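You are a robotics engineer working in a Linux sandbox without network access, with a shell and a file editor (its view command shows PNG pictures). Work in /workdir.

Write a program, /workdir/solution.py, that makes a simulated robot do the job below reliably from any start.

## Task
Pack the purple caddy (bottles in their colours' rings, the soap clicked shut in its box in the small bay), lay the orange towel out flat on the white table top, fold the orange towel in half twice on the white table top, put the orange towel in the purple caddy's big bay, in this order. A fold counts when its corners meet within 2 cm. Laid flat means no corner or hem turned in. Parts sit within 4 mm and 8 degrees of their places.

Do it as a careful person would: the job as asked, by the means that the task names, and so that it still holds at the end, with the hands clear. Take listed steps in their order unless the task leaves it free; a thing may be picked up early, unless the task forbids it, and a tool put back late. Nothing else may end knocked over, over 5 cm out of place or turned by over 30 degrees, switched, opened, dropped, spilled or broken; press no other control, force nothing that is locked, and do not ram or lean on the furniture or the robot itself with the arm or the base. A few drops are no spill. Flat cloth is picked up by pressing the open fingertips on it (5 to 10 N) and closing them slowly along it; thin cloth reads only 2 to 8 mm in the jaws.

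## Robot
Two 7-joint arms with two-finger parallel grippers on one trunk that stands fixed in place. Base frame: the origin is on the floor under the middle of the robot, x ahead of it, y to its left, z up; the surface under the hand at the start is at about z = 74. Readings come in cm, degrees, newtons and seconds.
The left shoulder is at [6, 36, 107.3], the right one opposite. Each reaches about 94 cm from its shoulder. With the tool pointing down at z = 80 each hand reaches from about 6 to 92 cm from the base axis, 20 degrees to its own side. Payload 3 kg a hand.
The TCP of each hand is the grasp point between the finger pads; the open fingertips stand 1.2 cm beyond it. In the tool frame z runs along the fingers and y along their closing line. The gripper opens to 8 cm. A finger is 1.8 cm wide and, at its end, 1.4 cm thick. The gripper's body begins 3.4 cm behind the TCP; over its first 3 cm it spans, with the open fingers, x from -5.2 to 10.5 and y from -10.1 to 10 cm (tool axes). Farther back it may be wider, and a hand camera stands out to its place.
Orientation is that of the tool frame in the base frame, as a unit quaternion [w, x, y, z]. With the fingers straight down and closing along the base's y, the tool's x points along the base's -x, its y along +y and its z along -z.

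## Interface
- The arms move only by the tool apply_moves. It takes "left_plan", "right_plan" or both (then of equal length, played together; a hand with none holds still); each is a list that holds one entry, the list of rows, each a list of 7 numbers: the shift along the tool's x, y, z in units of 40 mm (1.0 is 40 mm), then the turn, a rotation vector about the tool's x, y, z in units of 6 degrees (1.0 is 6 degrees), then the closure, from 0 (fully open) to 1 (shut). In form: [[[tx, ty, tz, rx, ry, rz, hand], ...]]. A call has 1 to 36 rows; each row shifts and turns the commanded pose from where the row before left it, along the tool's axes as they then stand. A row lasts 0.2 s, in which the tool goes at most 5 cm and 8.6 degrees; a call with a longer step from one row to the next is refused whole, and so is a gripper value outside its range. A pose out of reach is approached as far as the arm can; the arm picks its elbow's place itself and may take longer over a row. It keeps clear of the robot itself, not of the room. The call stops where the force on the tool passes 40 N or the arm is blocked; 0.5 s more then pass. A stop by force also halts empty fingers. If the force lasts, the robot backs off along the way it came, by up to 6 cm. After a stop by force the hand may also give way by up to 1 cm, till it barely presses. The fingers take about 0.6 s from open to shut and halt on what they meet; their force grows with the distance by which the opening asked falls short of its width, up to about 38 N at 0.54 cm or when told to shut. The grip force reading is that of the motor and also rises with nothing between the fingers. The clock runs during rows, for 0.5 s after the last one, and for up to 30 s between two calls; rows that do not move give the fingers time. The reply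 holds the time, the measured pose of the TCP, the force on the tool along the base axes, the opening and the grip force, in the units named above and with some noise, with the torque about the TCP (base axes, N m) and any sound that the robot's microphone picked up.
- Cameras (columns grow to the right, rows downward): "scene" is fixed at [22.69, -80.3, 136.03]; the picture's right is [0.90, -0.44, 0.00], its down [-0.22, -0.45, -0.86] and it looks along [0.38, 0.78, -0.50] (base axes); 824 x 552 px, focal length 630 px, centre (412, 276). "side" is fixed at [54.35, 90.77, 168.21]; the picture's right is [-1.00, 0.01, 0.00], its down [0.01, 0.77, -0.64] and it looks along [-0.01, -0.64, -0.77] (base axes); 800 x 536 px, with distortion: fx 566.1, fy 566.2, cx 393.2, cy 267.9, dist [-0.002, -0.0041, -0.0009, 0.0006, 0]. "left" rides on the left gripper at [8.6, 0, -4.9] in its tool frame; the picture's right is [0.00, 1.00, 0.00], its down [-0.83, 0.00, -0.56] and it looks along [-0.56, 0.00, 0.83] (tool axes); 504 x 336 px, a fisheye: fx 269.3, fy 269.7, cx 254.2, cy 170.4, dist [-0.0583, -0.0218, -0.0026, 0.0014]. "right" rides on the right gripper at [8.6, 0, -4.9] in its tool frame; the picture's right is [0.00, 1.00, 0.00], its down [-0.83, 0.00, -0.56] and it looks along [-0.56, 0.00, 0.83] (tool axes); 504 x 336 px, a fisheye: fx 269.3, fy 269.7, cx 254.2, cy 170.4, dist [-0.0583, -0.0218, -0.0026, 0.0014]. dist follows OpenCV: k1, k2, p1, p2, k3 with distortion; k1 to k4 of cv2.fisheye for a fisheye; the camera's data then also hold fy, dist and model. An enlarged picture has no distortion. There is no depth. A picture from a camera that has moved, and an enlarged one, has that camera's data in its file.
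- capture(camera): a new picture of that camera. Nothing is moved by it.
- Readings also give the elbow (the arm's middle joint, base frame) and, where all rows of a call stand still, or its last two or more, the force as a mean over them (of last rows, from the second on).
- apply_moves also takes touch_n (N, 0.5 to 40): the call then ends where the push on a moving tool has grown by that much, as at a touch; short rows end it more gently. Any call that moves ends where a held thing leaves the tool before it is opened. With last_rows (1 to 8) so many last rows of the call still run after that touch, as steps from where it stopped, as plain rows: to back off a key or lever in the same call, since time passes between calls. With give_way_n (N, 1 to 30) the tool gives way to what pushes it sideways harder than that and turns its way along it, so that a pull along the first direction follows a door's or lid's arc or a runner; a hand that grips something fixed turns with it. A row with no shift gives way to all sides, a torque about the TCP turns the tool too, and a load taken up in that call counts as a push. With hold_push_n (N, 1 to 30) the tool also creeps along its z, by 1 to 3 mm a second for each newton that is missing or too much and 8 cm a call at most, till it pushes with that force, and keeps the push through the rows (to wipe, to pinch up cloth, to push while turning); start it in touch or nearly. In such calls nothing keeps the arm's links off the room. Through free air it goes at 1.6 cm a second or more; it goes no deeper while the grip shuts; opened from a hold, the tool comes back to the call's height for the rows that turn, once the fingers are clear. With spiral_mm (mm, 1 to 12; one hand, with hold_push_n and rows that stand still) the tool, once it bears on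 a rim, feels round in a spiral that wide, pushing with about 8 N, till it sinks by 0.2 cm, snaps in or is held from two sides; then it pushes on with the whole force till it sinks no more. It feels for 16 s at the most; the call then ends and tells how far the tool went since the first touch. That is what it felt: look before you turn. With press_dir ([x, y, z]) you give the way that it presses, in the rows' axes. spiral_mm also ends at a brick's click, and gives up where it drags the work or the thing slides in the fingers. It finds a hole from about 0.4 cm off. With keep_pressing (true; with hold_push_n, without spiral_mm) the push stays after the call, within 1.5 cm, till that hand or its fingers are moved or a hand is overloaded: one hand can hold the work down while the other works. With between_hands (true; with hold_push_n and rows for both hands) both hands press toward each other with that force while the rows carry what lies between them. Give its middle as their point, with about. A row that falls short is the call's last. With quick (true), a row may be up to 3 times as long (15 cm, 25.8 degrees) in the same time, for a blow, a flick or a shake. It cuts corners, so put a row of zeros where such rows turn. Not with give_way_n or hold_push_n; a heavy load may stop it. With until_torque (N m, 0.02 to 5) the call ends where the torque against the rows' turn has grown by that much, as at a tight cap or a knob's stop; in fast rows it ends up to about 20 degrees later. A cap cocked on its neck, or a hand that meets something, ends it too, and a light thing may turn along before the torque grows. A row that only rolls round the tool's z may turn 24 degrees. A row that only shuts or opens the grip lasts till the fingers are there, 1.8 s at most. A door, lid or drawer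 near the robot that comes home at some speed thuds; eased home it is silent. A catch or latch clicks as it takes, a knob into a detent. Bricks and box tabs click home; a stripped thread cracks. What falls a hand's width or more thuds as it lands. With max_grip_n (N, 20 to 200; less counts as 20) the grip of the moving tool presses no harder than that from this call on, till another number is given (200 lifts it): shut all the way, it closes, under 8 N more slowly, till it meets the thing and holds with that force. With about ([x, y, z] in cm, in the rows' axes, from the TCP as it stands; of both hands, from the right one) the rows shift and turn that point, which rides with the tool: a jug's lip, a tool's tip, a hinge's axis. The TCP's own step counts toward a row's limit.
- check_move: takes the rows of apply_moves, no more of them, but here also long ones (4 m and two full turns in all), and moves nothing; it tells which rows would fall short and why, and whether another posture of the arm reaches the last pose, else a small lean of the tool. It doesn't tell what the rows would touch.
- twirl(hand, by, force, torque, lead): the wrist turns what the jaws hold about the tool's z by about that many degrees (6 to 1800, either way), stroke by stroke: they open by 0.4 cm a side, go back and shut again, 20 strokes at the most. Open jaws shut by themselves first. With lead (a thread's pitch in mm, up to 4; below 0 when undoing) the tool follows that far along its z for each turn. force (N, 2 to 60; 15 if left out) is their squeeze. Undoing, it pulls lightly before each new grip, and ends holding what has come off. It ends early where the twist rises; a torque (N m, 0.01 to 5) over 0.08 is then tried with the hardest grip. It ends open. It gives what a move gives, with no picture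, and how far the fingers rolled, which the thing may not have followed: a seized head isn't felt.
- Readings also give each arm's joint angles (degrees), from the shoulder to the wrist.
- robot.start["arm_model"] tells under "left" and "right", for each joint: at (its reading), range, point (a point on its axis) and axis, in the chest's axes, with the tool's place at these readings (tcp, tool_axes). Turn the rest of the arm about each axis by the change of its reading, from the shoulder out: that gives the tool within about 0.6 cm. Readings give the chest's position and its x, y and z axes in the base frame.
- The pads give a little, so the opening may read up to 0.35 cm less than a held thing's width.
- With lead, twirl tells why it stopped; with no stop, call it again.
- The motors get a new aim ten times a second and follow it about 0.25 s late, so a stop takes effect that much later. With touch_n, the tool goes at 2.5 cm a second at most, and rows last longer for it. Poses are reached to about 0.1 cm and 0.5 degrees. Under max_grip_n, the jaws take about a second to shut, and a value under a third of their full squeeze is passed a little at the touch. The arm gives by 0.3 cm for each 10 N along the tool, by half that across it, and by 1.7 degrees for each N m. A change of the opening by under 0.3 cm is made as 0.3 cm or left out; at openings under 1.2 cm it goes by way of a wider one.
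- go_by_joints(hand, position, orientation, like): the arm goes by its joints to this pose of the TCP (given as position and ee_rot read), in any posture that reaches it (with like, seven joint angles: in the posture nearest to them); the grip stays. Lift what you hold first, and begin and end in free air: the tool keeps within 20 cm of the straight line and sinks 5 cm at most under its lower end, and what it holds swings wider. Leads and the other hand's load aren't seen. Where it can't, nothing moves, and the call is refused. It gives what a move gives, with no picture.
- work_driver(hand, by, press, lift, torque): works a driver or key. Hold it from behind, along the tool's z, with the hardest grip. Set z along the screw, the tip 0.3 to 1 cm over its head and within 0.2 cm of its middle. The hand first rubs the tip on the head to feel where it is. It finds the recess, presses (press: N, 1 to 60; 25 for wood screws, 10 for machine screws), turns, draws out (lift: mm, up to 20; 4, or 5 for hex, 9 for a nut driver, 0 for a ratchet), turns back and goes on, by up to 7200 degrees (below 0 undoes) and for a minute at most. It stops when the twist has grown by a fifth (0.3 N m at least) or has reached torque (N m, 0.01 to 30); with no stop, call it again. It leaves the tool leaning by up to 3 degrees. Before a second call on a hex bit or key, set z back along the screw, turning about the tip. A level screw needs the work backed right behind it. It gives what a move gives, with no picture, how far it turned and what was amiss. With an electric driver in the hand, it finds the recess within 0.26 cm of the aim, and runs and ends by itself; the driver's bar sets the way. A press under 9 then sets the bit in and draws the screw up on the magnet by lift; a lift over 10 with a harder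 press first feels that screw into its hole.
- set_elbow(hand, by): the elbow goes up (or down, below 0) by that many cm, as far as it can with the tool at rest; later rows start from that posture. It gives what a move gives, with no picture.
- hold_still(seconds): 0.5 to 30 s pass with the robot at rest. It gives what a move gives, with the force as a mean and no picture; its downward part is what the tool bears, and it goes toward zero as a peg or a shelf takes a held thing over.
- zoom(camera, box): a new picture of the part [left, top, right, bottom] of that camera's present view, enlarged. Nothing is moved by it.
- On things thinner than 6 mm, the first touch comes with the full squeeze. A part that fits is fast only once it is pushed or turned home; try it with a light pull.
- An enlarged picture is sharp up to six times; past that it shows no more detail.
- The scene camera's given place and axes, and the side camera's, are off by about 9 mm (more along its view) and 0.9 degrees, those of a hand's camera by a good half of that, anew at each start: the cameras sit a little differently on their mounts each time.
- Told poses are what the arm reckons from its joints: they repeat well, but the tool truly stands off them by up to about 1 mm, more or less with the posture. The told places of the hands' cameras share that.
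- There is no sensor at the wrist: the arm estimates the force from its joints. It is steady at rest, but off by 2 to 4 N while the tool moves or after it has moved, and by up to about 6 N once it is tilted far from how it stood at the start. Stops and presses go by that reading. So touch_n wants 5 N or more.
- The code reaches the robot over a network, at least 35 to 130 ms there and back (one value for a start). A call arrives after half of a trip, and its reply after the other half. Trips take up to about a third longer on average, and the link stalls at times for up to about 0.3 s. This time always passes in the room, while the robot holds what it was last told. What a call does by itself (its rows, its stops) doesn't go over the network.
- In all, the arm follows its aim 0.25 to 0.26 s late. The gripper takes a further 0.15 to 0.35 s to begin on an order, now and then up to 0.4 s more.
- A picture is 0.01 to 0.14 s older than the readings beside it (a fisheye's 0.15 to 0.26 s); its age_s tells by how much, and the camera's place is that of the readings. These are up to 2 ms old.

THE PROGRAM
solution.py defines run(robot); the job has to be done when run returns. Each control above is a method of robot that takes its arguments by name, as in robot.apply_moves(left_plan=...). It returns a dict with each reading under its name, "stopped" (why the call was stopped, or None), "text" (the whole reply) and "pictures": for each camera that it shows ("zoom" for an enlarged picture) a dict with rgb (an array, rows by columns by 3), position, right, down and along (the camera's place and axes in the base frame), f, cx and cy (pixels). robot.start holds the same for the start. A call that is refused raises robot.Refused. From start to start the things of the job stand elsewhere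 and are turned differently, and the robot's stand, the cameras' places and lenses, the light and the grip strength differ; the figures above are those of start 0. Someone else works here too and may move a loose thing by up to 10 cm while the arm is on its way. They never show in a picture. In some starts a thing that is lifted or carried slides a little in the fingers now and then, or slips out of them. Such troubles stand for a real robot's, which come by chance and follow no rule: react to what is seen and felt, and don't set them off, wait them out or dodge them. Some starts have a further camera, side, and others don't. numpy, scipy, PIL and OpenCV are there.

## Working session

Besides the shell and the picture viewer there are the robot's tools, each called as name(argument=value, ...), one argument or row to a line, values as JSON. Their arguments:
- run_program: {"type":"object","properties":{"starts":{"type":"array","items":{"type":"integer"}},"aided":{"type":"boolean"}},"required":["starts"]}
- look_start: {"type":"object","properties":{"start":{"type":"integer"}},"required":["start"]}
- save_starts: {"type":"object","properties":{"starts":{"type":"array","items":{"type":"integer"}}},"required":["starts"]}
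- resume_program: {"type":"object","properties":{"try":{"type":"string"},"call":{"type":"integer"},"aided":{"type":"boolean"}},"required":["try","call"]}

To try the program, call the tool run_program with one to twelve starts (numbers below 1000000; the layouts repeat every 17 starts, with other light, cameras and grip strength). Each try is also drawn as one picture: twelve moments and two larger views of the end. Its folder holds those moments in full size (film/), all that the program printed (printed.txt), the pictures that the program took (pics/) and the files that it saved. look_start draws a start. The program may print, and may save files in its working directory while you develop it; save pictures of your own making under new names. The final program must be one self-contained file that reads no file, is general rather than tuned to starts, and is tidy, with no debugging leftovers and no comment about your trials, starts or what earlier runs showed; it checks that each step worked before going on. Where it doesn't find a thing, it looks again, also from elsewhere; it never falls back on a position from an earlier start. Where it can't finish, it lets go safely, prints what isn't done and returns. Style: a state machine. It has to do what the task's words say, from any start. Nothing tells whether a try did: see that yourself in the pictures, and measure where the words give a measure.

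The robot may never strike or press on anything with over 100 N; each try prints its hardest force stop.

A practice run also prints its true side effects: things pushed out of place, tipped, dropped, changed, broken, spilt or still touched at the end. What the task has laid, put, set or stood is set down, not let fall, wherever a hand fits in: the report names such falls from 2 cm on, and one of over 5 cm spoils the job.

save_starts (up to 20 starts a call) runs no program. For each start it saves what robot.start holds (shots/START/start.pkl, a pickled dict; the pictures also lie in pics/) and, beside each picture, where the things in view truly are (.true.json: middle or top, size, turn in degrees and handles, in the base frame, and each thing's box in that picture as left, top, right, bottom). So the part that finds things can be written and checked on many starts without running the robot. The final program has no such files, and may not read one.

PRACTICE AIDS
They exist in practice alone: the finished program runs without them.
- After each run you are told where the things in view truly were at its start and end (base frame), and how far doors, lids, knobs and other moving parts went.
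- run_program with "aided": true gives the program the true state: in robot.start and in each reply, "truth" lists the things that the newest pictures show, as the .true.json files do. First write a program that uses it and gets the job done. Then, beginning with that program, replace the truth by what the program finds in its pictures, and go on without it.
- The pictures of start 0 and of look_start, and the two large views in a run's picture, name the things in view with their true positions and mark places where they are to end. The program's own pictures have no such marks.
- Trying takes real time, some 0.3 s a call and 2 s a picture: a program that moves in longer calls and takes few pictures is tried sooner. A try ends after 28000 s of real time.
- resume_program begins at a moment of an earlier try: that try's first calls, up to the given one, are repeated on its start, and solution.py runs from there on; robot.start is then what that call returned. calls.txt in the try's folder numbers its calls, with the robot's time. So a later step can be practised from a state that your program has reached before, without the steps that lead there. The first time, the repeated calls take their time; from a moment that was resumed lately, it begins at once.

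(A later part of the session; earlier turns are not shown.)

```bash
cd /workdir && for s in 94 95 96 97 99 102 104 105 210; do echo == $s; awk '/STATE STOW/{buf=""} {buf=buf"\n"$0} END{print buf}' runs/118_start$s/log.txt | grep -E "NOW|pinched|hangs|over the bay|in the bay|stowed" | sed -E 's/ J\[.*//' | cut -c1-170; done; python3 fq.py 118 94 95 96 97 98 99 101 102 104 105 210
```

```text
== 94
[1070]    NOW before [[42.6, -1.3, 75.4], [43.3, -0.7, 76.3], [43.5, -1.5, 74.3], [43.0, -1.5, 74.9]] 78.1
[1084] pinched 762.8 r [49.01, 4.28, 76.08] F[-1.2, 0.3, 3.5] w1.5
[1105]    hangs down to 12.2 0.7
[1125] over the bay 774.6 r [47.97, -23.88, 105.49] F[-0.6, 0.6, 0.4] w1.35
[1154] in the bay 782.4 r [67.99, -23.84, 77.63] F[-0.3, 0.2, 2.7] w1.35
[1156]    NOW down [[71.5, -27.3, 76.9], [69.9, -30.3, 78.5], [72.3, -28.7, 74.8], [71.6, -27.6, 75.3]] 81.9
[1176]    stowed [[-9.73, -5.55], [11.46, 10.24]] [21.19, 15.79] 0.24
[1176]    TRUE stowed [[73.1, -30.8, 75.8], [71.2, -31.5, 76.5], [73.2, -30.9, 74.9], [73.2, -29.9, 75.4]] 0.25 78.6
== 95
[2124]    NOW before [[44.1, -26.8, 74.3], [43.9, -26.9, 74.9], [43.6, -26.7, 75.4], [43.8, -25.9, 76.0]] 77.7
[2138] pinched 1365.1 r [49.54, -20.51, 76.23] F[-0.6, -0.8, 5.0] w1.32
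[2154]    hangs down to 12.0 0.54
[2171] over the bay 1377.8 r [38.13, -49.26, 105.54] F[-0.4, 0.5, -0.9] w1.14
[2194] in the bay 1385.7 r [58.09, -49.24, 77.64] F[-1.7, -1.7, 2.6] w1.14
[2196]    NOW down [[50.9, -41.6, 75.3], [60.6, -52.9, 77.7], [61.0, -52.0, 80.0], [59.7, -55.3, 80.6]] 81.0
[2216]    stowed [[-7.04, -5.79], [13.55, 8.06]] [20.59, 13.85] 0.24
[2216]    TRUE stowed [[52.9, -41.5, 74.8], [66.0, -53.7, 74.8], [65.9, -54.2, 75.4], [65.0, -54.8, 75.8]] 0.26 78.7
== 96
[1844]    NOW before [[42.9, -11.8, 75.6], [43.2, -10.5, 76.3], [43.4, -11.8, 74.4], [43.0, -12.0, 75.0]] 79.3
[1857] pinched 1217.5 r [48.88, -5.84, 76.16] F[0.3, -2.2, 3.0] w1.51
[1876]    hangs down to 14.0 0.72
[1895] over the bay 1229.6 r [42.87, -34.11, 105.42] F[-0.9, -1.0, -3.2] w1.4
[1920] in the bay 1237.3 r [62.87, -34.06, 77.57] F[-1.8, 0.6, -0.1] w1.4
[1921]    NOW down [[66.5, -38.2, 80.3], [64.3, -38.4, 81.3], [65.2, -37.1, 75.2], [66.0, -36.4, 77.9]] 81.3
[1939]    stowed [[-9.03, -6.3], [12.17, 8.11]] [21.2, 14.41] 0.22
[1939]    TRUE stowed [[70.0, -38.3, 76.5], [68.2, -39.1, 78.0], [69.4, -37.4, 74.9], [69.8, -37.4, 75.4]] 0.26 79.6
== 97
[3435]    NOW before [[45.0, -12.0, 74.3], [44.6, -12.0, 74.9], [45.1, -12.1, 75.5], [44.8, -11.5, 76.2]] 77.7
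[3448] pinched 2092.5 r [50.48, -6.04, 76.08] F[-2.4, -1.1, 4.6] w1.33
[3466]    hangs down to 12.8 0.68
[3479] over the bay 2104.7 r [52.66, -34.2, 105.25] F[-3.0, -0.9, -2.0] w1.18
[3499] in the bay 2112.6 r [72.47, -34.22, 78.11] F[-2.2, -0.7, 1.5] w1.18
[3500]    NOW down [[76.1, -35.5, 78.7], [75.6, -37.7, 77.9], [75.0, -38.0, 79.5], [73.9, -39.8, 81.4]] 82.3
[3515]    stowed [[-8.3, -5.31], [12.27, 9.25]] [20.57, 14.56] 0.23
[3515]    TRUE stowed [[77.5, -37.7, 74.8], [76.5, -39.0, 75.6], [77.6, -39.4, 77.9], [77.3, -40.3, 78.2]] 0.24 79.6
== 99
[2705]    NOW before [[43.5, -7.0, 75.4], [43.5, -6.1, 76.3], [43.9, -7.0, 74.3], [43.7, -7.2, 74.9]] 77.7
[2716] pinched 1833.4 r [49.29, -0.4, 76.37] F[0.7, 3.5, 9.1] w1.53
[2734]    hangs down to 11.2 0.77
[2752] over the bay 1845.1 r [42.83, -28.78, 105.5] F[-0.7, 1.6, -0.1] w1.34
[2775] in the bay 1853.0 r [62.69, -28.82, 78.04] F[-0.5, 1.5, 3.7] w1.34
[2776]    NOW down [[65.4, -33.9, 78.5], [63.3, -34.0, 82.0], [64.6, -33.6, 76.5], [65.6, -33.8, 76.7]] 82.0
[2791]    stowed [[-8.14, -5.77], [11.07, 8.65]] [19.21, 14.42] 0.23
[2791]    TRUE stowed [[68.8, -34.4, 75.9], [68.8, -34.2, 77.4], [66.6, -34.5, 75.2], [67.3, -34.7, 74.8]] 0.24 79.0
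== 102
[1800]    NOW before [[42.9, 3.1, 75.4], [43.7, 3.9, 76.0], [43.5, 3.4, 74.3], [43.7, 2.8, 74.9]] 78.1
[1814] pinched 1244.7 r [49.19, 9.09, 76.1] F[-0.2, -0.4, 5.2] w1.29
[1831]    hangs down to 11.8 0.72
[1847] over the bay 1256.9 r [47.99, -18.85, 105.4] F[-0.2, 0.3, -1.4] w1.06
[1868] in the bay 1264.8 r [68.0, -18.78, 77.64] F[-1.5, -0.4, 4.0] w1.06
[1869]    NOW down [[71.4, -23.4, 77.3], [69.4, -24.9, 78.8], [70.0, -25.0, 75.9], [71.3, -22.0, 77.2]] 81.0
[1885]    stowed [[-10.74, -5.47], [9.64, 8.9]] [20.38, 14.38] 0.24
[1885]    TRUE stowed [[72.9, -25.3, 75.5], [72.5, -25.2, 76.2], [72.2, -25.8, 74.8], [73.4, -23.7, 75.3]] 0.26 78.4
== 104
[1351]    NOW before [[43.5, -13.0, 75.9], [43.6, -12.0, 77.0], [44.2, -9.3, 74.3], [43.9, -13.2, 74.6]] 78.2
[1366] pinched 945.5 r [49.14, -7.35, 76.09] F[-0.1, -1.2, 5.7] w1.58
[1384]    hangs down to 10.2 0.72
[1400] over the bay 957.6 r [42.71, -34.06, 105.44] F[0.1, 1.2, 0.1] w1.39
[1425] in the bay 965.5 r [62.69, -34.08, 77.51] F[-0.3, -0.3, 0.8] w1.39
[1426]    NOW down [[65.1, -39.0, 77.8], [63.5, -39.5, 81.3], [64.7, -38.8, 75.8], [65.1, -38.6, 76.2]] 81.3
[1443]    stowed [[-10.73, -5.91], [9.67, 8.51]] [20.41, 14.41] 0.24
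[1443]    TRUE stowed [[68.1, -39.0, 75.7], [67.9, -39.1, 76.8], [67.5, -37.9, 74.8], [68.0, -38.1, 75.3]] 0.25 78.3
== 105
[1389]    NOW before [[55.8, -20.8, 74.3], [54.5, -21.8, 75.6], [53.9, -21.5, 76.7], [54.0, -21.1, 77.5]] 78.3
[1402] pinched 1054.2 r [60.18, -16.99, 76.04] F[-2.0, -2.5, 2.1] w1.38
[1420]    hangs down to 12.8 0.44
[1437] over the bay 1066.3 r [62.69, -44.08, 105.29] F[-2.7, 0.7, -1.5] w1.21
[1460] in the bay 1074.2 r [82.84, -43.98, 77.57] F[-3.1, -0.2, 3.5] w1.2
[1461]    NOW down [[86.2, -48.3, 76.7], [85.6, -48.1, 77.8], [84.4, -49.3, 80.5], [82.2, -49.7, 81.8]] 81.8
[1478]    stowed [[-8.54, -5.72], [12.27, 8.07]] [20.81, 13.78] 0.25
[1478]    TRUE stowed [[88.1, -49.7, 74.8], [89.3, -49.4, 75.4], [88.4, -50.2, 76.0], [88.2, -50.3, 76.7]] 0.26 78.1
== 210
[ 945]    NOW before [[50.0, -6.4, 75.5], [49.9, -5.8, 76.3], [50.1, -6.7, 74.3], [49.8, -6.6, 74.9]] 77.9
[ 959] pinched 763.7 r [55.67, -0.12, 76.31] F[2.5, -1.6, 9.8] w1.45
[ 976]    hangs down to 9.6 0.69
[ 991] over the bay 776.2 r [57.94, -28.8, 105.45] F[2.7, 0.2, -0.8] w0.99
[1016] in the bay 783.9 r [77.91, -28.79, 77.64] F[0.2, 0.3, 5.7] w0.99
[1017]    NOW down [[80.2, -33.0, 77.8], [80.3, -33.4, 78.4], [73.2, -34.3, 74.8], [82.0, -32.4, 74.8]] 80.1
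[1037]    stowed [[-9.94, -5.7], [10.27, 8.09]] [20.21, 13.79] 0.23
[1037]    TRUE stowed [[83.0, -33.4, 75.0], [83.4, -34.6, 76.9], [73.3, -34.3, 74.8], [83.1, -31.0, 74.8]] 0.24 79.0
== 94
    FOLD jaws ['0.47', '1.1'] strip [13.43, 46.04, 13.61, 46.2] top-bottom L [-0.3 -0.7  1.1] 1.3 R [-0.3  0.   1.2] 1.2
    FOLD jaws ['0.93'] packet [13.94, 22.84, 13.84, 22.86] 0.99 2.20 [[-0.5, 0.0, 0.6], [-0.9, 0.2, 1.1], [-0.2, 0.9, 2.0]]
    STOW jaws ['1.5']   [21.19, 15.79] 0.24 stowed 2.56 2.79 [[0.0, 1.0, 0.5], [-0.1, 0.1, 0.9], [-2.0, -0.6, 1.6]]
== 95
    FOLD jaws ['1.39', '1.3'] strip [13.4, 45.6, 13.61, 45.41] top-bottom L [-0.3 -0.9  1.1] 1.5 R [-0.1 -0.3  1.4] 1.4
    FOLD jaws ['0.88']    FOLD jaws ['1.34', '1.34'] strip [13.59, 45.61, 13.78, 45.79] top-bottom L [-0.3 -1.   1. ] 1.4 R [-0.1 -0.1  1.2] 1.2
    FOLD jaws ['0.92'] packet [14.0, 23.4, 13.8, 23.2] 0.90 1.90 [[-0.3, -0.1, 0.6], [-0.5, 0.1, 1.1], [-0.3, 0.8, 1.7]]
    STOW jaws ['1.32']   [20.59, 13.85] 0.24 stowed 18.17 18.18 [[13.1, -12.2, 0.0], [13.0, -12.7, 0.6], [12.1, -13.3, 1.0]]
== 96
    FOLD jaws ['1.35', '1.43'] strip [13.6, 46.43, 13.6, 46.6] top-bottom L [-0.1 -0.9  1.3] 1.6 R [-0.3 -0.2  1. ] 1.1
    FOLD jaws ['0.95'] packet [13.77, 21.17, 13.85, 21.98] 1.50 2.32 [[-0.4, -0.2, 0.6], [-0.5, 0.0, 1.2], [-0.3, 1.3, 1.9]]
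    STOW jaws ['1.51']   [21.2, 14.41] 0.22 stowed 2.33 3.73 [[0.4, 0.0, 0.5], [0.6, -0.9, 1.6], [-1.2, -1.7, 3.1]]
== 97
    FOLD jaws ['1.29', '1.25'] strip [13.6, 45.79, 13.59, 45.4] top-bottom L [-0.3 -0.6  0.5] 0.8 R [ 0.  -0.4  0.8] 0.9
    FOLD jaws ['0.87']    FOLD jaws ['1.22', '1.29'] strip [13.6, 45.8, 13.4, 45.6] top-bottom L [-0.2 -0.7  1.1] 1.3 R [-0.3 -0.1  1.2] 1.2
    FOLD jaws ['0.87'] packet [14.0, 22.8, 14.01, 23.2] 0.54 1.85 [[-0.4, 0.0, 0.6], [0.0, -0.1, 1.2], [-0.2, 0.4, 1.8]]
    STOW jaws ['1.33']   [20.57, 14.56] 0.23 stowed 2.61 4.28 [[-1.0, -1.3, 0.8], [0.1, -1.7, 3.1], [-0.2, -2.6, 3.4]]
== 98
    FOLD jaws ['1.08', '1.24'] strip [13.6, 45.6, 13.6, 45.7] top-bottom L [-0.7 -1.1  1.2] 1.8 R [-0.1 -0.5  1.1] 1.2
    FOLD jaws ['0.87']    FOLD jaws ['1.5', '1.13'] strip [13.41, 45.61, 13.62, 45.82] top-bottom L [-0.6 -0.8  0.2] 1.0 R [-0.5  0.   1.4] 1.5
    FOLD jaws ['0.81']    FOLD jaws ['0.48', '1.22'] strip [13.38, 44.02, 13.22, 44.41] top-bottom L [ 0.1 -0.7  0.8] 1.1 R [0.  0.2 1.1] 1.1
    FOLD jaws ['0.97']== 99
    FOLD jaws ['1.18', '1.32'] strip [13.59, 46.2, 13.61, 46.0] top-bottom L [-0.3 -0.7  1.3] 1.5 R [-0.2  0.1  1.1] 1.1
    FOLD jaws ['0.87']    FOLD jaws ['1.29', '1.25'] strip [13.41, 46.2, 13.7, 46.4] top-bottom L [-0.3 -0.9  1.2] 1.5 R [0.1 0.1 1.3] 1.3
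    FOLD jaws ['0.87']    FOLD jaws ['1.06', '1.32'] strip [13.43, 45.59, 13.42, 46.24] top-bottom L [-0.7 -0.7  1.1] 1.5 R [-0.2 -0.1  0.9] 0.9
    FOLD jaws ['0.9'] packet [13.93, 22.9, 13.76, 22.82] 1.02 2.19 [[-0.2, -0.2, 0.6], [-0.5, 0.0, 1.2], [-0.4, 0.8, 2.0]]
    STOW jaws ['1.53']   [19.21, 14.42] 0.23 stowed 2.22 3.13 [[-0.7, 0.2, 0.4], [1.5, 0.3, 1.1], [1.5, 0.5, 2.6]]
== 101
    FOLD jaws ['1.27', '1.38'] strip [13.4, 46.0, 13.8, 45.8] top-bottom L [-0.4 -0.9  0.8] 1.3 R [-0.1 -0.2  1.3] 1.3
    FOLD jaws ['1.73']    FOLD jaws ['1.67']    FOLD jaws ['1.7']    FOLD jaws ['0.81'] packet [13.73, 22.87, 13.8, 23.59] 0.40 1.71 [[-0.2, -0.2, 0.6], [-0.2, -0.3, 1.2], [-0.2, 0.1, 1.7]]
    STOW jaws ['1.84']    STOW jaws ['1.73']    STOW jaws ['1.81']    STOW jaws ['1.81']    STOW jaws ['1.46']   [20.02, 14.26] 0.23 stowed 3.38 3.56 [[-2.8, -1.9, 1.1], [-0.7, -0.2, 1.2], [-0.8, -1.2, 1.5]]
== 102
    FOLD jaws ['1.06', '1.22'] strip [13.22, 46.6, 13.8, 47.2] top-bottom L [-0.9 -1.1  1. ] 1.7 R [ 0.3 -0.6  1. ] 1.2
    FOLD jaws ['0.84'] packet [13.8, 23.4, 14.0, 23.4] 1.06 1.76 [[0.2, -0.6, 0.6], [-0.6, -0.3, 1.1], [0.2, 0.4, 1.7]]
    STOW jaws ['1.29']   [20.38, 14.38] 0.24 stowed 2.42 2.47 [[1.2, 2.1, 0.5], [0.7, 0.5, 0.7], [0.3, 0.6, 1.4]]
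== 104
    FOLD jaws ['0.62', '1.54'] strip [13.4, 45.61, 13.59, 45.6] top-bottom L [ 0.  -0.5  1.3] 1.4 R [-0.1  0.1  1.2] 1.2
    FOLD jaws ['1.56'] packet [14.02, 22.8, 13.65, 22.98] 1.56 2.34 [[-0.3, 0.0, 0.6], [-0.8, 0.3, 1.2], [0.4, 1.3, 1.9]]
    STOW jaws ['1.75']    STOW jaws ['1.58']   [20.41, 14.41] 0.24 stowed 1.26 2.37 [[0.5, -0.2, 0.5], [0.6, -1.1, 0.9], [0.4, -1.2, 2.0]]
== 105
    FOLD jaws ['1.21', '1.23'] strip [13.44, 46.09, 13.69, 46.44] top-bottom L [-0.4 -0.9  0.7] 1.2 R [ 0.5 -0.1  2. ] 2.1
    FOLD jaws ['1.25'] packet [13.81, 24.35, 13.87, 24.47] 0.70 2.20 [[-0.1, -0.1, 0.6], [-0.7, 0.0, 1.2], [-0.4, 0.5, 2.1]]
    STOW jaws ['1.72']    STOW jaws ['1.38']   [20.81, 13.78] 0.25 stowed 1.42 1.99 [[1.2, 0.3, 0.6], [0.3, -0.5, 1.2], [0.1, -0.6, 1.9]]
== 210
    FOLD jaws ['1.26', '1.28'] strip [13.6, 45.61, 13.6, 45.61] top-bottom L [ 0.  -0.9  1.2] 1.5 R [-0.2  0.2  1.2] 1.2
    FOLD jaws ['0.84'] packet [14.02, 23.01, 13.8, 23.2] 1.02 2.16 [[-0.3, 0.1, 0.6], [-0.2, 0.4, 1.2], [-0.2, 1.0, 1.9]]
    STOW jaws ['1.45']   [20.21, 13.79] 0.23 stowed 10.34 10.34 [[-9.8, -3.3, 0.0], [-0.1, -2.4, 0.2], [0.3, -3.6, 2.1]]
```

```bash
cd /workdir && ls runs/118_start210/ runs/118_start210/pics | head -120; cat mont.py tm.py
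```

```text
runs/118_start210/:
calls.txt
film
film.png
hang30.png
log.txt
pics
printed.txt
solution.py
t01_over.png
t02_over.png
t03_close.png
t04_close.png
t05_close.png
t06_close.png
t07_over.png
t08_close.png
t09_over.png
t10_close.png
t11_over.png
t12_over.png
t13_close.png
t14_close.png
t15_close.png
t16_close.png
t17_over.png
t18_over.png
t19_close.png
t20_close.png
t21_close.png
t22_close.png
t23_over.png
t24_over.png
t25_close.png
t26_close.png
t27_close.png
t28_over.png
t29_over.png
t30_close.png
t31_over.png
world.pkl

runs/118_start210/pics:
000_left.json
000_left.png
000_right.json
000_right.png
000_scene.json
000_scene.png
000_side.json
000_side.png
003_right.json
003_right.png
007_right.json
007_right.png
009_left.json
009_left.png
013_left.json
013_left.png
017_left.json
017_left.png
024_right.json
024_right.png
028_right.json
028_right.png
032_right.json
032_right.png
040_left.json
040_left.png
044_left.json
044_left.png
052_left.json
052_left.png
056_left.json
056_left.png
075_right.json
075_right.png
084_right.json
084_right.png
095_right.json
095_right.png
102_left.json
102_left.png
113_left.json
113_left.png
123_left.json
123_left.png
127_left.json
127_left.png
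136_left.json
136_left.png
145_left.json
145_left.png
149_left.json
149_left.png
156_left.json
156_left.png
168_left.json
168_left.png
174_left.json
174_left.png
195_right.json
195_right.png
198_right.json
198_right.png
201_right.json
201_right.png
207_left.json
207_left.png
209_right.json
209_right.png
215_left.json
215_left.png
229_right.json
229_right.png
245_left.json
245_left.png
248_left.json
248_left.png
269_right.json
import sys
from PIL import Image, ImageDraw
out=sys.argv[1]; cols=int(sys.argv[2]); w=int(sys.argv[3]); fs=sys.argv[4:]
ims=[Image.open(f).convert('RGB') for f in fs]
ims=[i.resize((w,int(i.height*w/i.width)),Image.LANCZOS) for i in ims]
rows=[ims[i:i+cols] for i in range(0,len(ims),cols)]
H=sum(max(i.height for i in r) for r in rows)
W=Image.new('RGB',(cols*w,H)); y=0;k=0
for r in rows:
    for c,i in enumerate(r):
        W.paste(i,(c*w,y)); d=ImageDraw.Draw(W); t=fs[k].split('/')[-1][:-4]; d.rectangle([c*w,y,c*w+6*len(t)+4,y+12],fill='black'); d.text((c*w+2,y),t,fill='yellow');k+=1
    y+=max(i.height for i in r)
W.save(out)
import sys,glob,cv2,numpy as np,os
# tm.py RUN kinds start... : the towel pictures of each start in a row (kinds: far|close|all)
rows=[]
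for s in sys.argv[3:]:
    fs=sorted(glob.glob(f'runs/{sys.argv[1]}_start{s}/t[0-9]*.png'))
    fs=[f for f in fs if sys.argv[2]=='all' or sys.argv[2] in f]
    ims=[cv2.resize(cv2.imread(f)[60:, 20:400],(220,184),interpolation=cv2.INTER_AREA) for f in fs]
    for f,i in zip(fs,ims): cv2.putText(i,s+':'+os.path.basename(f)[1:3],(3,14),0,0.5,(0,0,255),2)
    rows+=[ims[k:k+9] for k in range(0,len(ims),9)]
n=max(map(len,rows))
cv2.imwrite('/tmp/m.png',np.vstack([np.hstack(r+[r[0]*0]*(n-len(r))) for r in rows]))
```

```bash
cd /workdir && fs=""; for s in 94 95 96 97 99 102 104 105 210; do a=$(ls runs/118_start$s/pics/*_left.png | tail -1); b=$(ls runs/118_start$s/pics/*_right.png | tail -1); fs="$fs $a $b"; done; python3 - $fs <<'E'
import sys,cv2,numpy as np
fs=sys.argv[1:]; t=[]
for a,b in zip(fs[::2],fs[1::2]):
    A=cv2.imread(a)[0:200,150:350]; B=cv2.imread(b)[50:250,150:350]
    A=cv2.resize(A,None,fx=1.6,fy=1.6,interpolation=cv2.INTER_CUBIC);B=cv2.resize(B,None,fx=1.6,fy=1.6,interpolation=cv2.INTER_CUBIC)
    cv2.putText(A,a.split('/')[1],(3,14),0,0.5,(0,0,255),2)
    t.append(np.hstack([A,B]))
cv2.imwrite('/tmp/m.png',np.vstack([np.hstack(t[i:i+3]) for i in (0,3,6)]))
E
```

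```text
(no output)
```

View /tmp/m.png

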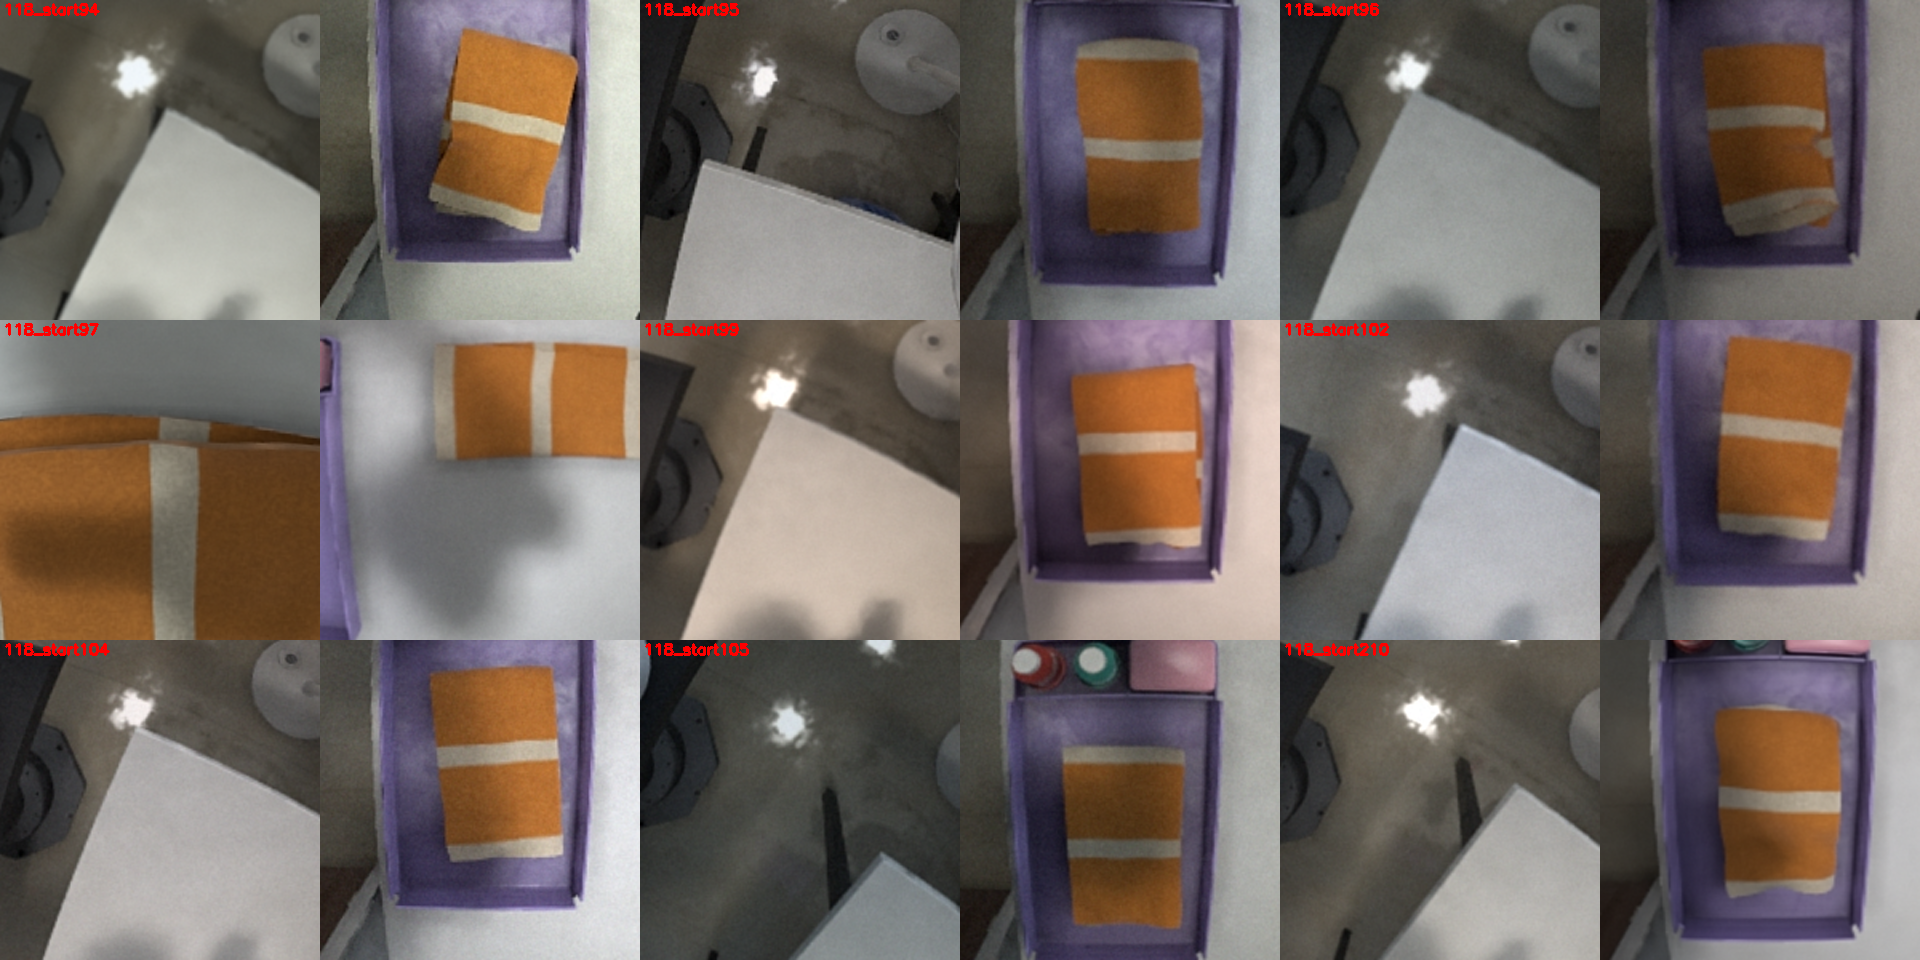

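```bash
cd /workdir && fs=""; for s in 94 95 96 97 99 102 104 105 210; do a=$(ls -v runs/118_start$s/pics/*_left.png | tail -1); fs="$fs $a"; done; python3 - $fs <<'E'
import sys,cv2,numpy as np
fs=sys.argv[1:]; t=[]
for a in fs:
    A=cv2.imread(a)
    A=cv2.resize(A,None,fx=1.25,fy=1.25,interpolation=cv2.INTER_CUBIC)
    cv2.putText(A,a.split('/')[1],(3,14),0,0.5,(0,0,255),2)
    t.append(A)
cv2.imwrite('/tmp/m.png',np.vstack([np.hstack(t[i:i+3]) for i in (0,3,6)]))
E
```

```text
(no output)
```

View /tmp/m.png

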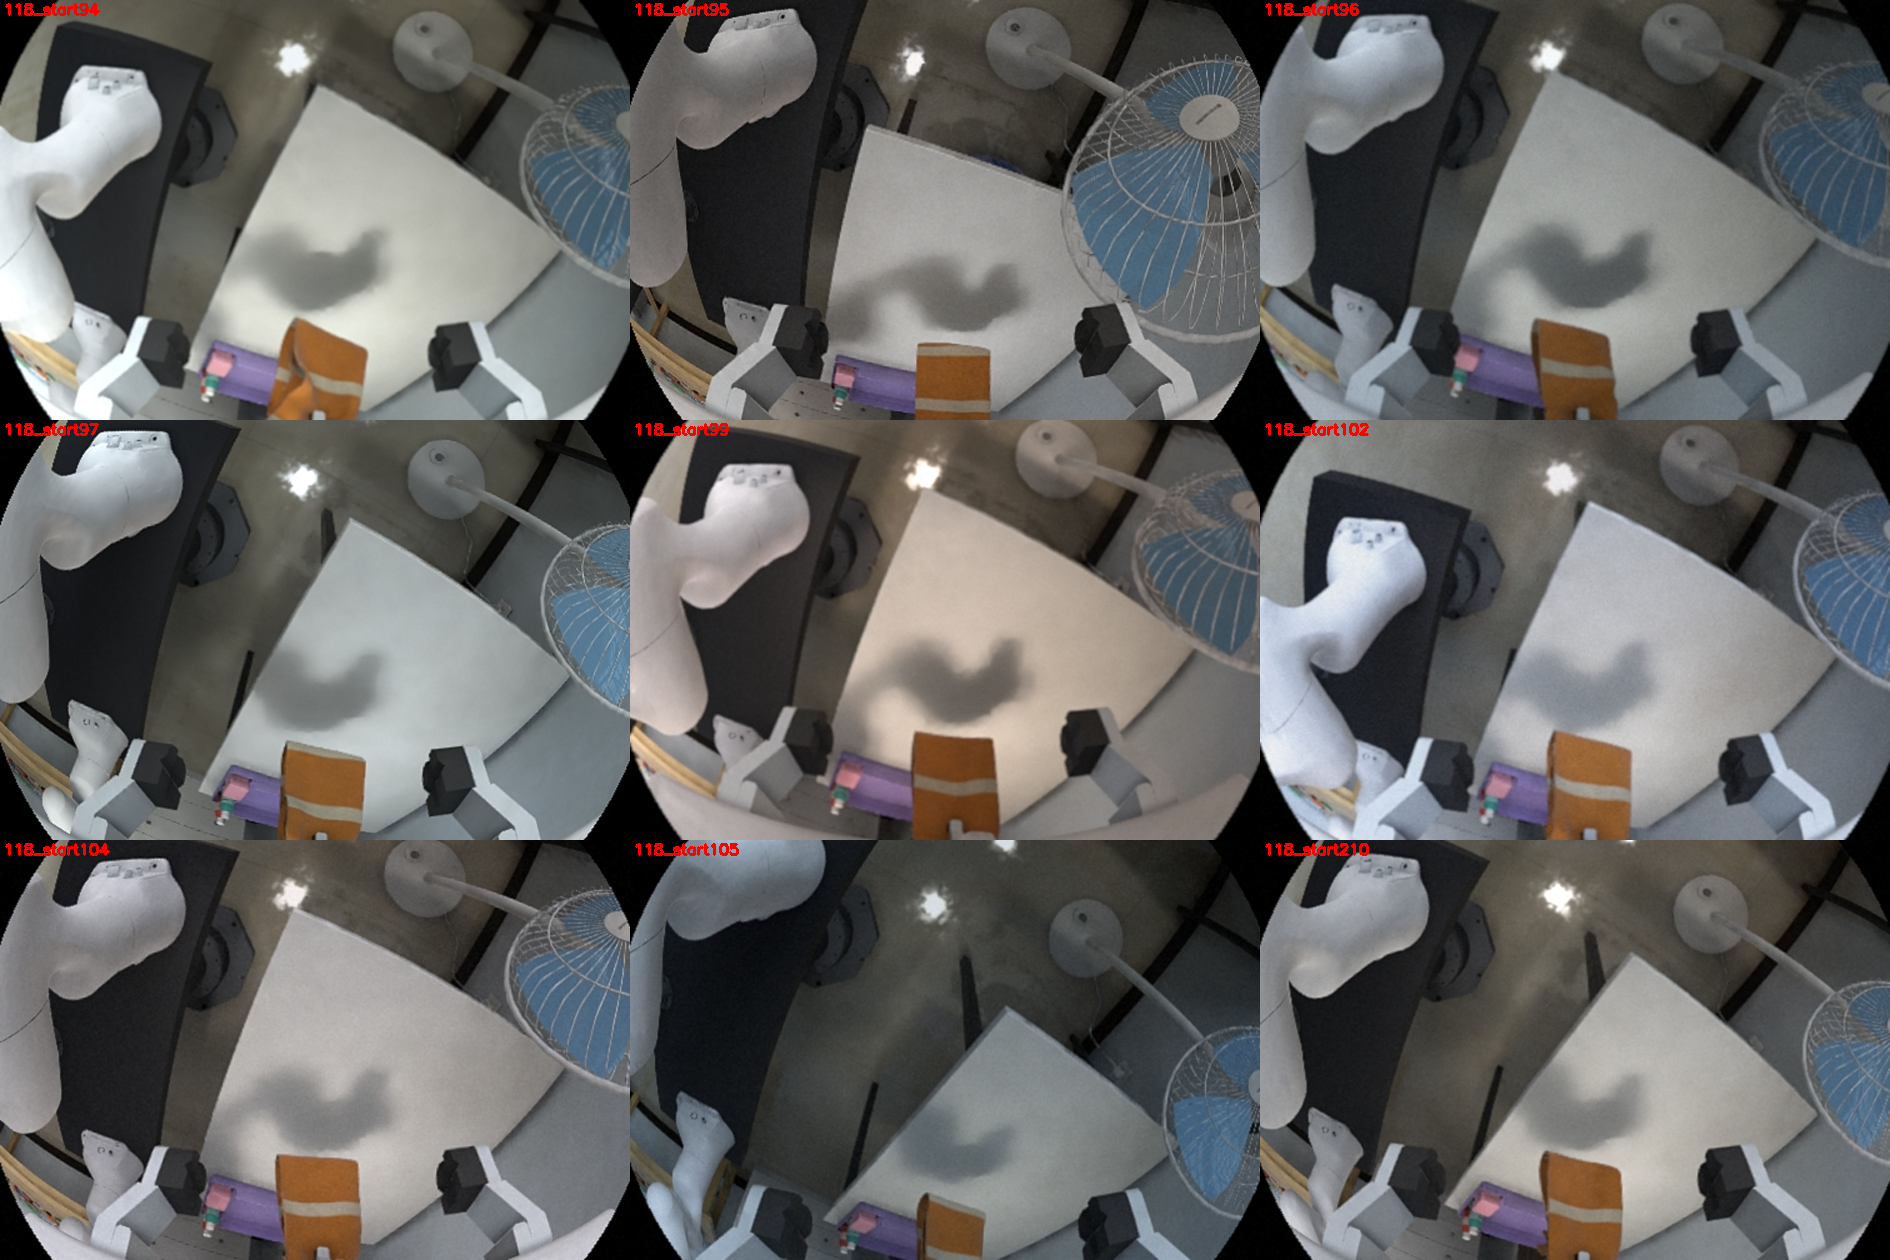

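```bash
cd /workdir && cat dev/x_setup.py dev/x_run3.py dev/x_run5.py; cat variants.json; cat dev/core.py
```

```text
def setup(robot, folder):
    job = Job(robot); rig, world = job.rig, job.world
    rig.mounts, world.low, world.high, p, yaw, world.rings = _pickle.load(open(f'/workdir/runs/{folder}/world.pkl', 'rb'))
    world.caddy = CADDY.standing(p, yaw); world.loose = {}; world.towel = []
    job.surveyed = job.clicked = job.packed = True
    job.fingers.holding = [h for h in HANDS if rig.opening[h] == 0.0]
    return job

import json as _json
def corners_of(rig, cam='scene'):
    return np.array(truth(rig, cam)['orange towel']['own_corners'])
_Z = [0]
def peek(rig, p, tag, size=16.0):
    v = View(rig.robot.start['pictures']['scene'] if 'scene' in rig.robot.start['pictures'] else rig.robot.capture(camera='scene')['pictures']['scene'])
    px, _ = v.project(np.array(p)); r = size * v.focal[0] / norm(v.p - p)
    z = rig.robot.zoom(camera='scene', box=[int(px[0] - r), int(px[1] - r * .7), int(px[0] + r), int(px[1] + r * .7)])
    _Z[0] += 1
    cv2.imwrite('z%02d.png' % _Z[0], z['pictures']['zoom']['rgb'][..., ::-1])
    t = [t for t in z['truth'] if t['name'] == 'orange towel'][0]['own_corners']
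    log(tag, rig.pose('left').p, t)

def variant():
    todo = _json.load(open('/workdir/variants.json'))
    _json.dump(todo[1:], open('/workdir/variants.json', 'w'))
    log('VARIANT', todo[0])
    return todo[0]


def run(robot):
    V = variant()
    globals().update(V.get('set', {}))
    job = setup(robot, V.get('world', '041_start10'))
    job.fingers.holding = []; job.rig.opening.update(left=8.0, right=8.0)
    job.flat, job.folds, job.smoothings = True, V.get('folds', 1), 1
    global MOST_SETBACKS
    MOST_SETBACKS = 0
    job.folding.bordered, job.folding.short = V.get('bordered', True), V.get('short', 0.53)
    job.run(State.JUDGE_TOWEL)

def run(robot):
    job = setup(robot, '041_start10')
    job.fingers.holding = []; job.rig.opening.update(left=8.0, right=8.0)
    job.flat, job.folds, job.smoothings = True, 2, 1
    job.folding.bordered, job.folding.short = True, 0.53
    job.run(State.JUDGE_TOWEL)
    job.flat, job.folds, job.smoothings, job.stowed = True, 2, 1, False
    global MOST_STEPS
    MOST_STEPS = 7
    job.run(State.REGAIN_TOWEL)
[]"""Pack the caddy, then spread, fold and stow the towel.

Lengths are in cm and angles in degrees, in the robot's base frame.
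"""
from dataclasses import dataclass, field, replace
from enum import Enum, auto

import cv2
import numpy as np
from scipy import ndimage
from scipy.optimize import least_squares
from scipy.spatial.transform import Rotation

HANDS = ("left", "right")
SIDE = {"left": 1.0, "right": -1.0}
OTHER = {"left": "right", "right": "left"}
SHOULDER = {h: np.array([6.0, 36.0 * SIDE[h], 107.3]) for h in HANDS}
TABLE_Z = 74.0
TIP = 1.2                    # the fingertips stand this far beyond the TCP
FINGER = 1.4                 # and are this thick
FULL_OPENING = 8.0
UP = np.array([0.0, 0.0, 1.0])
FINGERS_DOWN = np.diag([-1.0, 1.0, -1.0])


class Setback(Exception):
    """A step did not work; the state machine looks again and goes on from there."""


# ---------------------------------------------------------------- geometry

def unit(v):
    v = np.asarray(v, float)
    return v / max(np.linalg.norm(v), 1e-9)


def norm(v):
    return float(np.linalg.norm(v))


def heading(v):
    return float(np.degrees(np.arctan2(v[1], v[0])))


def direction(angle):
    return np.array([np.cos(np.radians(angle)), np.sin(np.radians(angle))])


def wrap(angle, period=360.0):
    return (angle + period / 2) % period - period / 2


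def at(xy, z):
    return np.array([xy[0], xy[1], z], float)


def turn(rotvec):
    return Rotation.from_rotvec(np.asarray(rotvec, float), degrees=True).as_matrix()


def turn_z(angle):
    return turn([0.0, 0.0, angle])


@dataclass(frozen=True)
class Pose:
    """A tool pose: place, turn about the vertical, and the way the fingertips lean."""
    p: np.ndarray
    yaw: float = 0.0
    lean: np.ndarray = field(default_factory=lambda: np.zeros(2))

    @property
    def R(self):
        return turn([self.lean[1], -self.lean[0], 0.0]) @ turn_z(self.yaw) @ FINGERS_DOWN

    @staticmethod
    def of(p, R):
        z = R[:, 2]
        lean = unit(z[:2]) * np.degrees(np.arctan2(norm(z[:2]), -z[2]))
        level = turn([lean[1], -lean[0], 0.0]).T @ R
        return Pose(np.array(p, float), heading(-level[:, 0]), lean)

    def moved(self, shift):
        return replace(self, p=self.p + shift)

    def raised(self, height):
        return self.moved(UP * height)

    def at_height(self, z):
        return replace(self, p=at(self.p, z))

    def spun(self, angle):
        return Pose(self.p, self.yaw + angle, turn_z(angle)[:2, :2] @ self.lean)

    def toward(self, other, s):
        return Pose(self.p + s * (other.p - self.p), self.yaw + s * (other.yaw - self.yaw),
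                    self.lean + s * (other.lean - self.lean))


def wrist_roll(hand, pose):
    """The tool's turn, counted from the middle of the last joint's range."""
    middle = heading(pose.p - 20.7 * pose.R[:, 2] - SHOULDER[hand]) - 45.0 * SIDE[hand]
    return wrap(pose.yaw - middle), middle


def unwound(hand, pose):
    roll, middle = wrist_roll(hand, pose)
    return replace(pose, yaw=middle + roll)


def reach_margin(hand, pose):
    """How easily the arm takes this pose, in cm; below zero it does not."""
    z = pose.R[:, 2]
    back = SHOULDER[hand] - (pose.p - 20.7 * z)
    along = back @ z
    span = np.hypot(norm(back - along * z) - 8.8, along)
    across_trunk = -SIDE[hand] * heading(-back)
    return min(70.5 - span, (span - 14.0) / 3.0, (68.0 - across_trunk) / 2.0, (160.0 - abs(wrist_roll(hand, pose)[0])) / 3.0)


def leaned_out(hand, p, yaw, least=2.0):
    """A pose at p for carrying cloth: fingers down, or leaned away from the shoulder to get there."""
    away = unit((np.asarray(p) - SHOULDER[hand])[:2])
    poses = [Pose(np.array(p, float), yaw, away * angle) for angle in range(0, 50, 5)]
    return next((q for q in poses if reach_margin(hand, q) >= least), poses[-1])


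# ------------------------------------------------------------------- robot

class Arm:
    """The joints of one arm, after the model that the robot gives of itself."""

    def __init__(self, hand, model, chest):
        self.hand, self.rest, self.limits = hand, np.array(model["at"]), np.array(model["range"])
        self.axes = np.array([unit(axis) for axis in model["axis"]])
        self.points = np.array(model["point"] + [model["tcp"]]) + chest
        self.tool = Rotation.from_matrix(np.array(model["tool_axes"]).T).as_matrix()

    def forward(self, joints):
        """The tool's place and axes, and their rates with the joints."""
        R, axes, points = np.eye(3), [], [self.points[0]]
        turns = turn(self.axes * (joints - self.rest)[:, None])
        for axis, step, link in zip(self.axes, turns, np.diff(self.points, axis=0)):
            axes.append(R @ axis)
            R = R @ step
            points.append(points[-1] + R @ link)
        rates = np.cross(axes, points[-1] - np.array(points[:-1]))
        return points[-1], R @ self.tool, np.hstack([rates / 30.0, axes]).T

    def posture(self, pose):
        """Joint angles for this pose with the elbow up and the arm as little twisted as can be."""
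        pose, side = unwound(self.hand, pose), SIDE[self.hand]
        azimuth = heading(pose.p - 20.7 * pose.R[:, 2] - SHOULDER[self.hand])
        joints = np.array([-side * azimuth, 20.0, 0.0, 110.0, 0.0, 50.0, side * (pose.yaw - azimuth)])
        twist = np.diag([0.0, 0.0, 0.01, 0.0, 0.01, 0.0, 0.0])
        for _ in range(25):
            p, R, rates = self.forward(joints)
            error = np.r_[(pose.p - p) / 30.0, Rotation.from_matrix(pose.R @ R.T).as_rotvec()]
            change = np.linalg.lstsq(np.vstack([rates, twist, 0.02 * np.eye(7)]),
                                     np.r_[error, -twist @ np.radians(joints), np.zeros(7)], rcond=None)[0]
            joints = joints + np.degrees(change) * min(1.0, 0.4 / max(abs(change).max(), 1e-9))
        return joints


class Rig:
    """The two arms, driven by poses instead of rows."""

    def __init__(self, robot):
        self.robot = robot
        self.state = dict(robot.start)
        self.opening = {h: FULL_OPENING if self.width(h) > 1.5 else 0.0 for h in HANDS}
        self.aim = {h: self.pose(h) for h in HANDS}
        self.sounds = ""
        self.mounts = {h: np.zeros(6) for h in HANDS}
        self.arms = {h: Arm(h, robot.start["arm_model"][h], robot.start["chest position"]) for h in HANDS}

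    def pose(self, hand):
        w, x, y, z = self.state[hand + "_ee_rot"]
        R = Rotation.from_quat([x, y, z, w]).as_matrix()
        return unwound(hand, Pose.of(self.state[hand + "_position"], R))

    def width(self, hand):
        return self.state[hand + "_gripper_width"]

    def joints(self, hand):
        return np.array(self.state[hand + "_joint angles"])

    def force(self, hand):
        return np.array(self.state[hand + "_force"])

    def heard_click(self):
        return "snap" in self.sounds or "click" in self.sounds

    def note(self, reply):
        self.state.update(reply)
        self.sounds += " ".join(line for line in reply["text"].lower().splitlines() if line.startswith("heard"))
        return reply

    def row(self, hand, a, b):
        Ra = a.R
        spin = Rotation.from_matrix(Ra.T @ b.R).as_rotvec(degrees=True)
        closure = max(0.0, 1.0 - self.opening[hand] / FULL_OPENING)
        return [float(v) for v in (*(Ra.T @ (b.p - a.p) / 4.0), *(spin / 6.0), closure)]

    def play(self, plans, **options):
        """Runs the rows; returns why they stopped early, or None."""
        for first in range(0, len(next(iter(plans.values()))), 36):
            rows = {h + "_plan": [plan[first:first + 36]] for h, plan in plans.items()}
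            reply = self.note(self.robot.apply_moves(**rows, **options))
            if reply["stopped"]:
                return reply["stopped"]
        return None

    def move(self, paths, step=4.5, **options):
        """Leads each hand through its poses, all hands in step."""
        paths = {h: [unwound(h, q) for q in (path if isinstance(path, list) else [path])]
                 for h, path in paths.items()}
        now = {h: self.aim[h] for h in paths}
        plans = {h: [] for h in paths}
        for k in range(len(next(iter(paths.values())))):
            count = max(max(norm(path[k].p - now[h].p) / step,
                            np.hypot(path[k].yaw - now[h].yaw, norm(path[k].lean - now[h].lean)) / 8.0)
                        for h, path in paths.items())
            count = max(1, int(np.ceil(count)))
            for h, path in paths.items():
                line = [now[h].toward(path[k], i / count) for i in range(count + 1)]
                plans[h] += [self.row(h, a, b) for a, b in zip(line, line[1:])]
                now[h] = path[k]
        stopped = self.play(plans, **options)
        for h in paths:
            reached = self.pose(h)
            arrived = not stopped and norm(reached.p - now[h].p) < 0.6
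            self.aim[h] = now[h] if arrived and "hold_push_n" not in options else reached
        return stopped

    def go(self, paths, step=4.5, **options):
        """A move through free air that has to arrive."""
        goals = {h: path[-1] if isinstance(path, list) else path for h, path in paths.items()}
        for attempt in (paths, goals):
            stopped = self.move(attempt, step, **options)
            if stopped or all(norm(self.pose(h).p - goal.p) < 1.0 for h, goal in goals.items()):
                break
        for h, goal in goals.items():
            if stopped or norm(self.pose(h).p - goal.p) > 1.5:
                raise Setback(f"the {h} hand did not get to {np.round(goal.p, 1)}: {stopped}")

    def untwist(self, hand, tolerance=20.0):
        """Brings the arm, which winds up on its ways, back to its plain posture. Only in free air."""
        pose = self.aim[hand]
        plain = self.arms[hand].posture(pose)
        if abs(plain - self.joints(hand)).max() > tolerance:
            x, y, z, w = Rotation.from_matrix(pose.R).as_quat()
            try:
                self.note(self.robot.go_by_joints(hand=hand, position=pose.p.tolist(),
                                                  orientation=[w, x, y, z], like=plain.tolist()))
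            except self.robot.Refused as refusal:
                print(f"the {hand} arm keeps its posture: {refusal}")

    def settle(self, hand, goal):
        """Takes out what is left between the tool and its goal."""
        for _ in range(2):
            error = goal.p - self.pose(hand).p
            if norm(error) < 0.04:
                break
            self.move({hand: replace(goal, p=self.aim[hand].p + error)})

    def grip(self, openings, rows=1, **options):
        """Drives the jaws to these openings, spread over so many rows."""
        plans = {}
        for h, opening in openings.items():
            steps = np.linspace(self.opening[h] if opening < self.opening[h] else self.width(h),
                                opening, rows + 1)[1:].clip(0.0, FULL_OPENING)
            plans[h] = [[0.0] * 6 + [float(1.0 - w / FULL_OPENING)] for w in steps]
            self.opening[h] = opening
        self.play(plans, **options)

    def glide(self, hand, poses, openings):
        """Leads the hand through these poses, a row for each, while the jaws take these openings."""
        plan = []
        for pose, opening in zip(poses, openings):
            self.opening[hand] = opening
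            plan.append(self.row(hand, self.aim[hand], pose))
            self.aim[hand] = unwound(hand, pose)
        if self.play({hand: plan}):
            self.aim[hand] = self.pose(hand)

    def wait(self, seconds):
        self.note(self.robot.hold_still(seconds=seconds))

    def look(self, hand):
        """A picture from this hand's camera, taken once the arm has come to rest."""
        self.wait(0.5)
        picture = self.note(self.robot.capture(camera=hand))["pictures"][hand]
        return View(picture, self.mounts[hand], self.width(hand))
```

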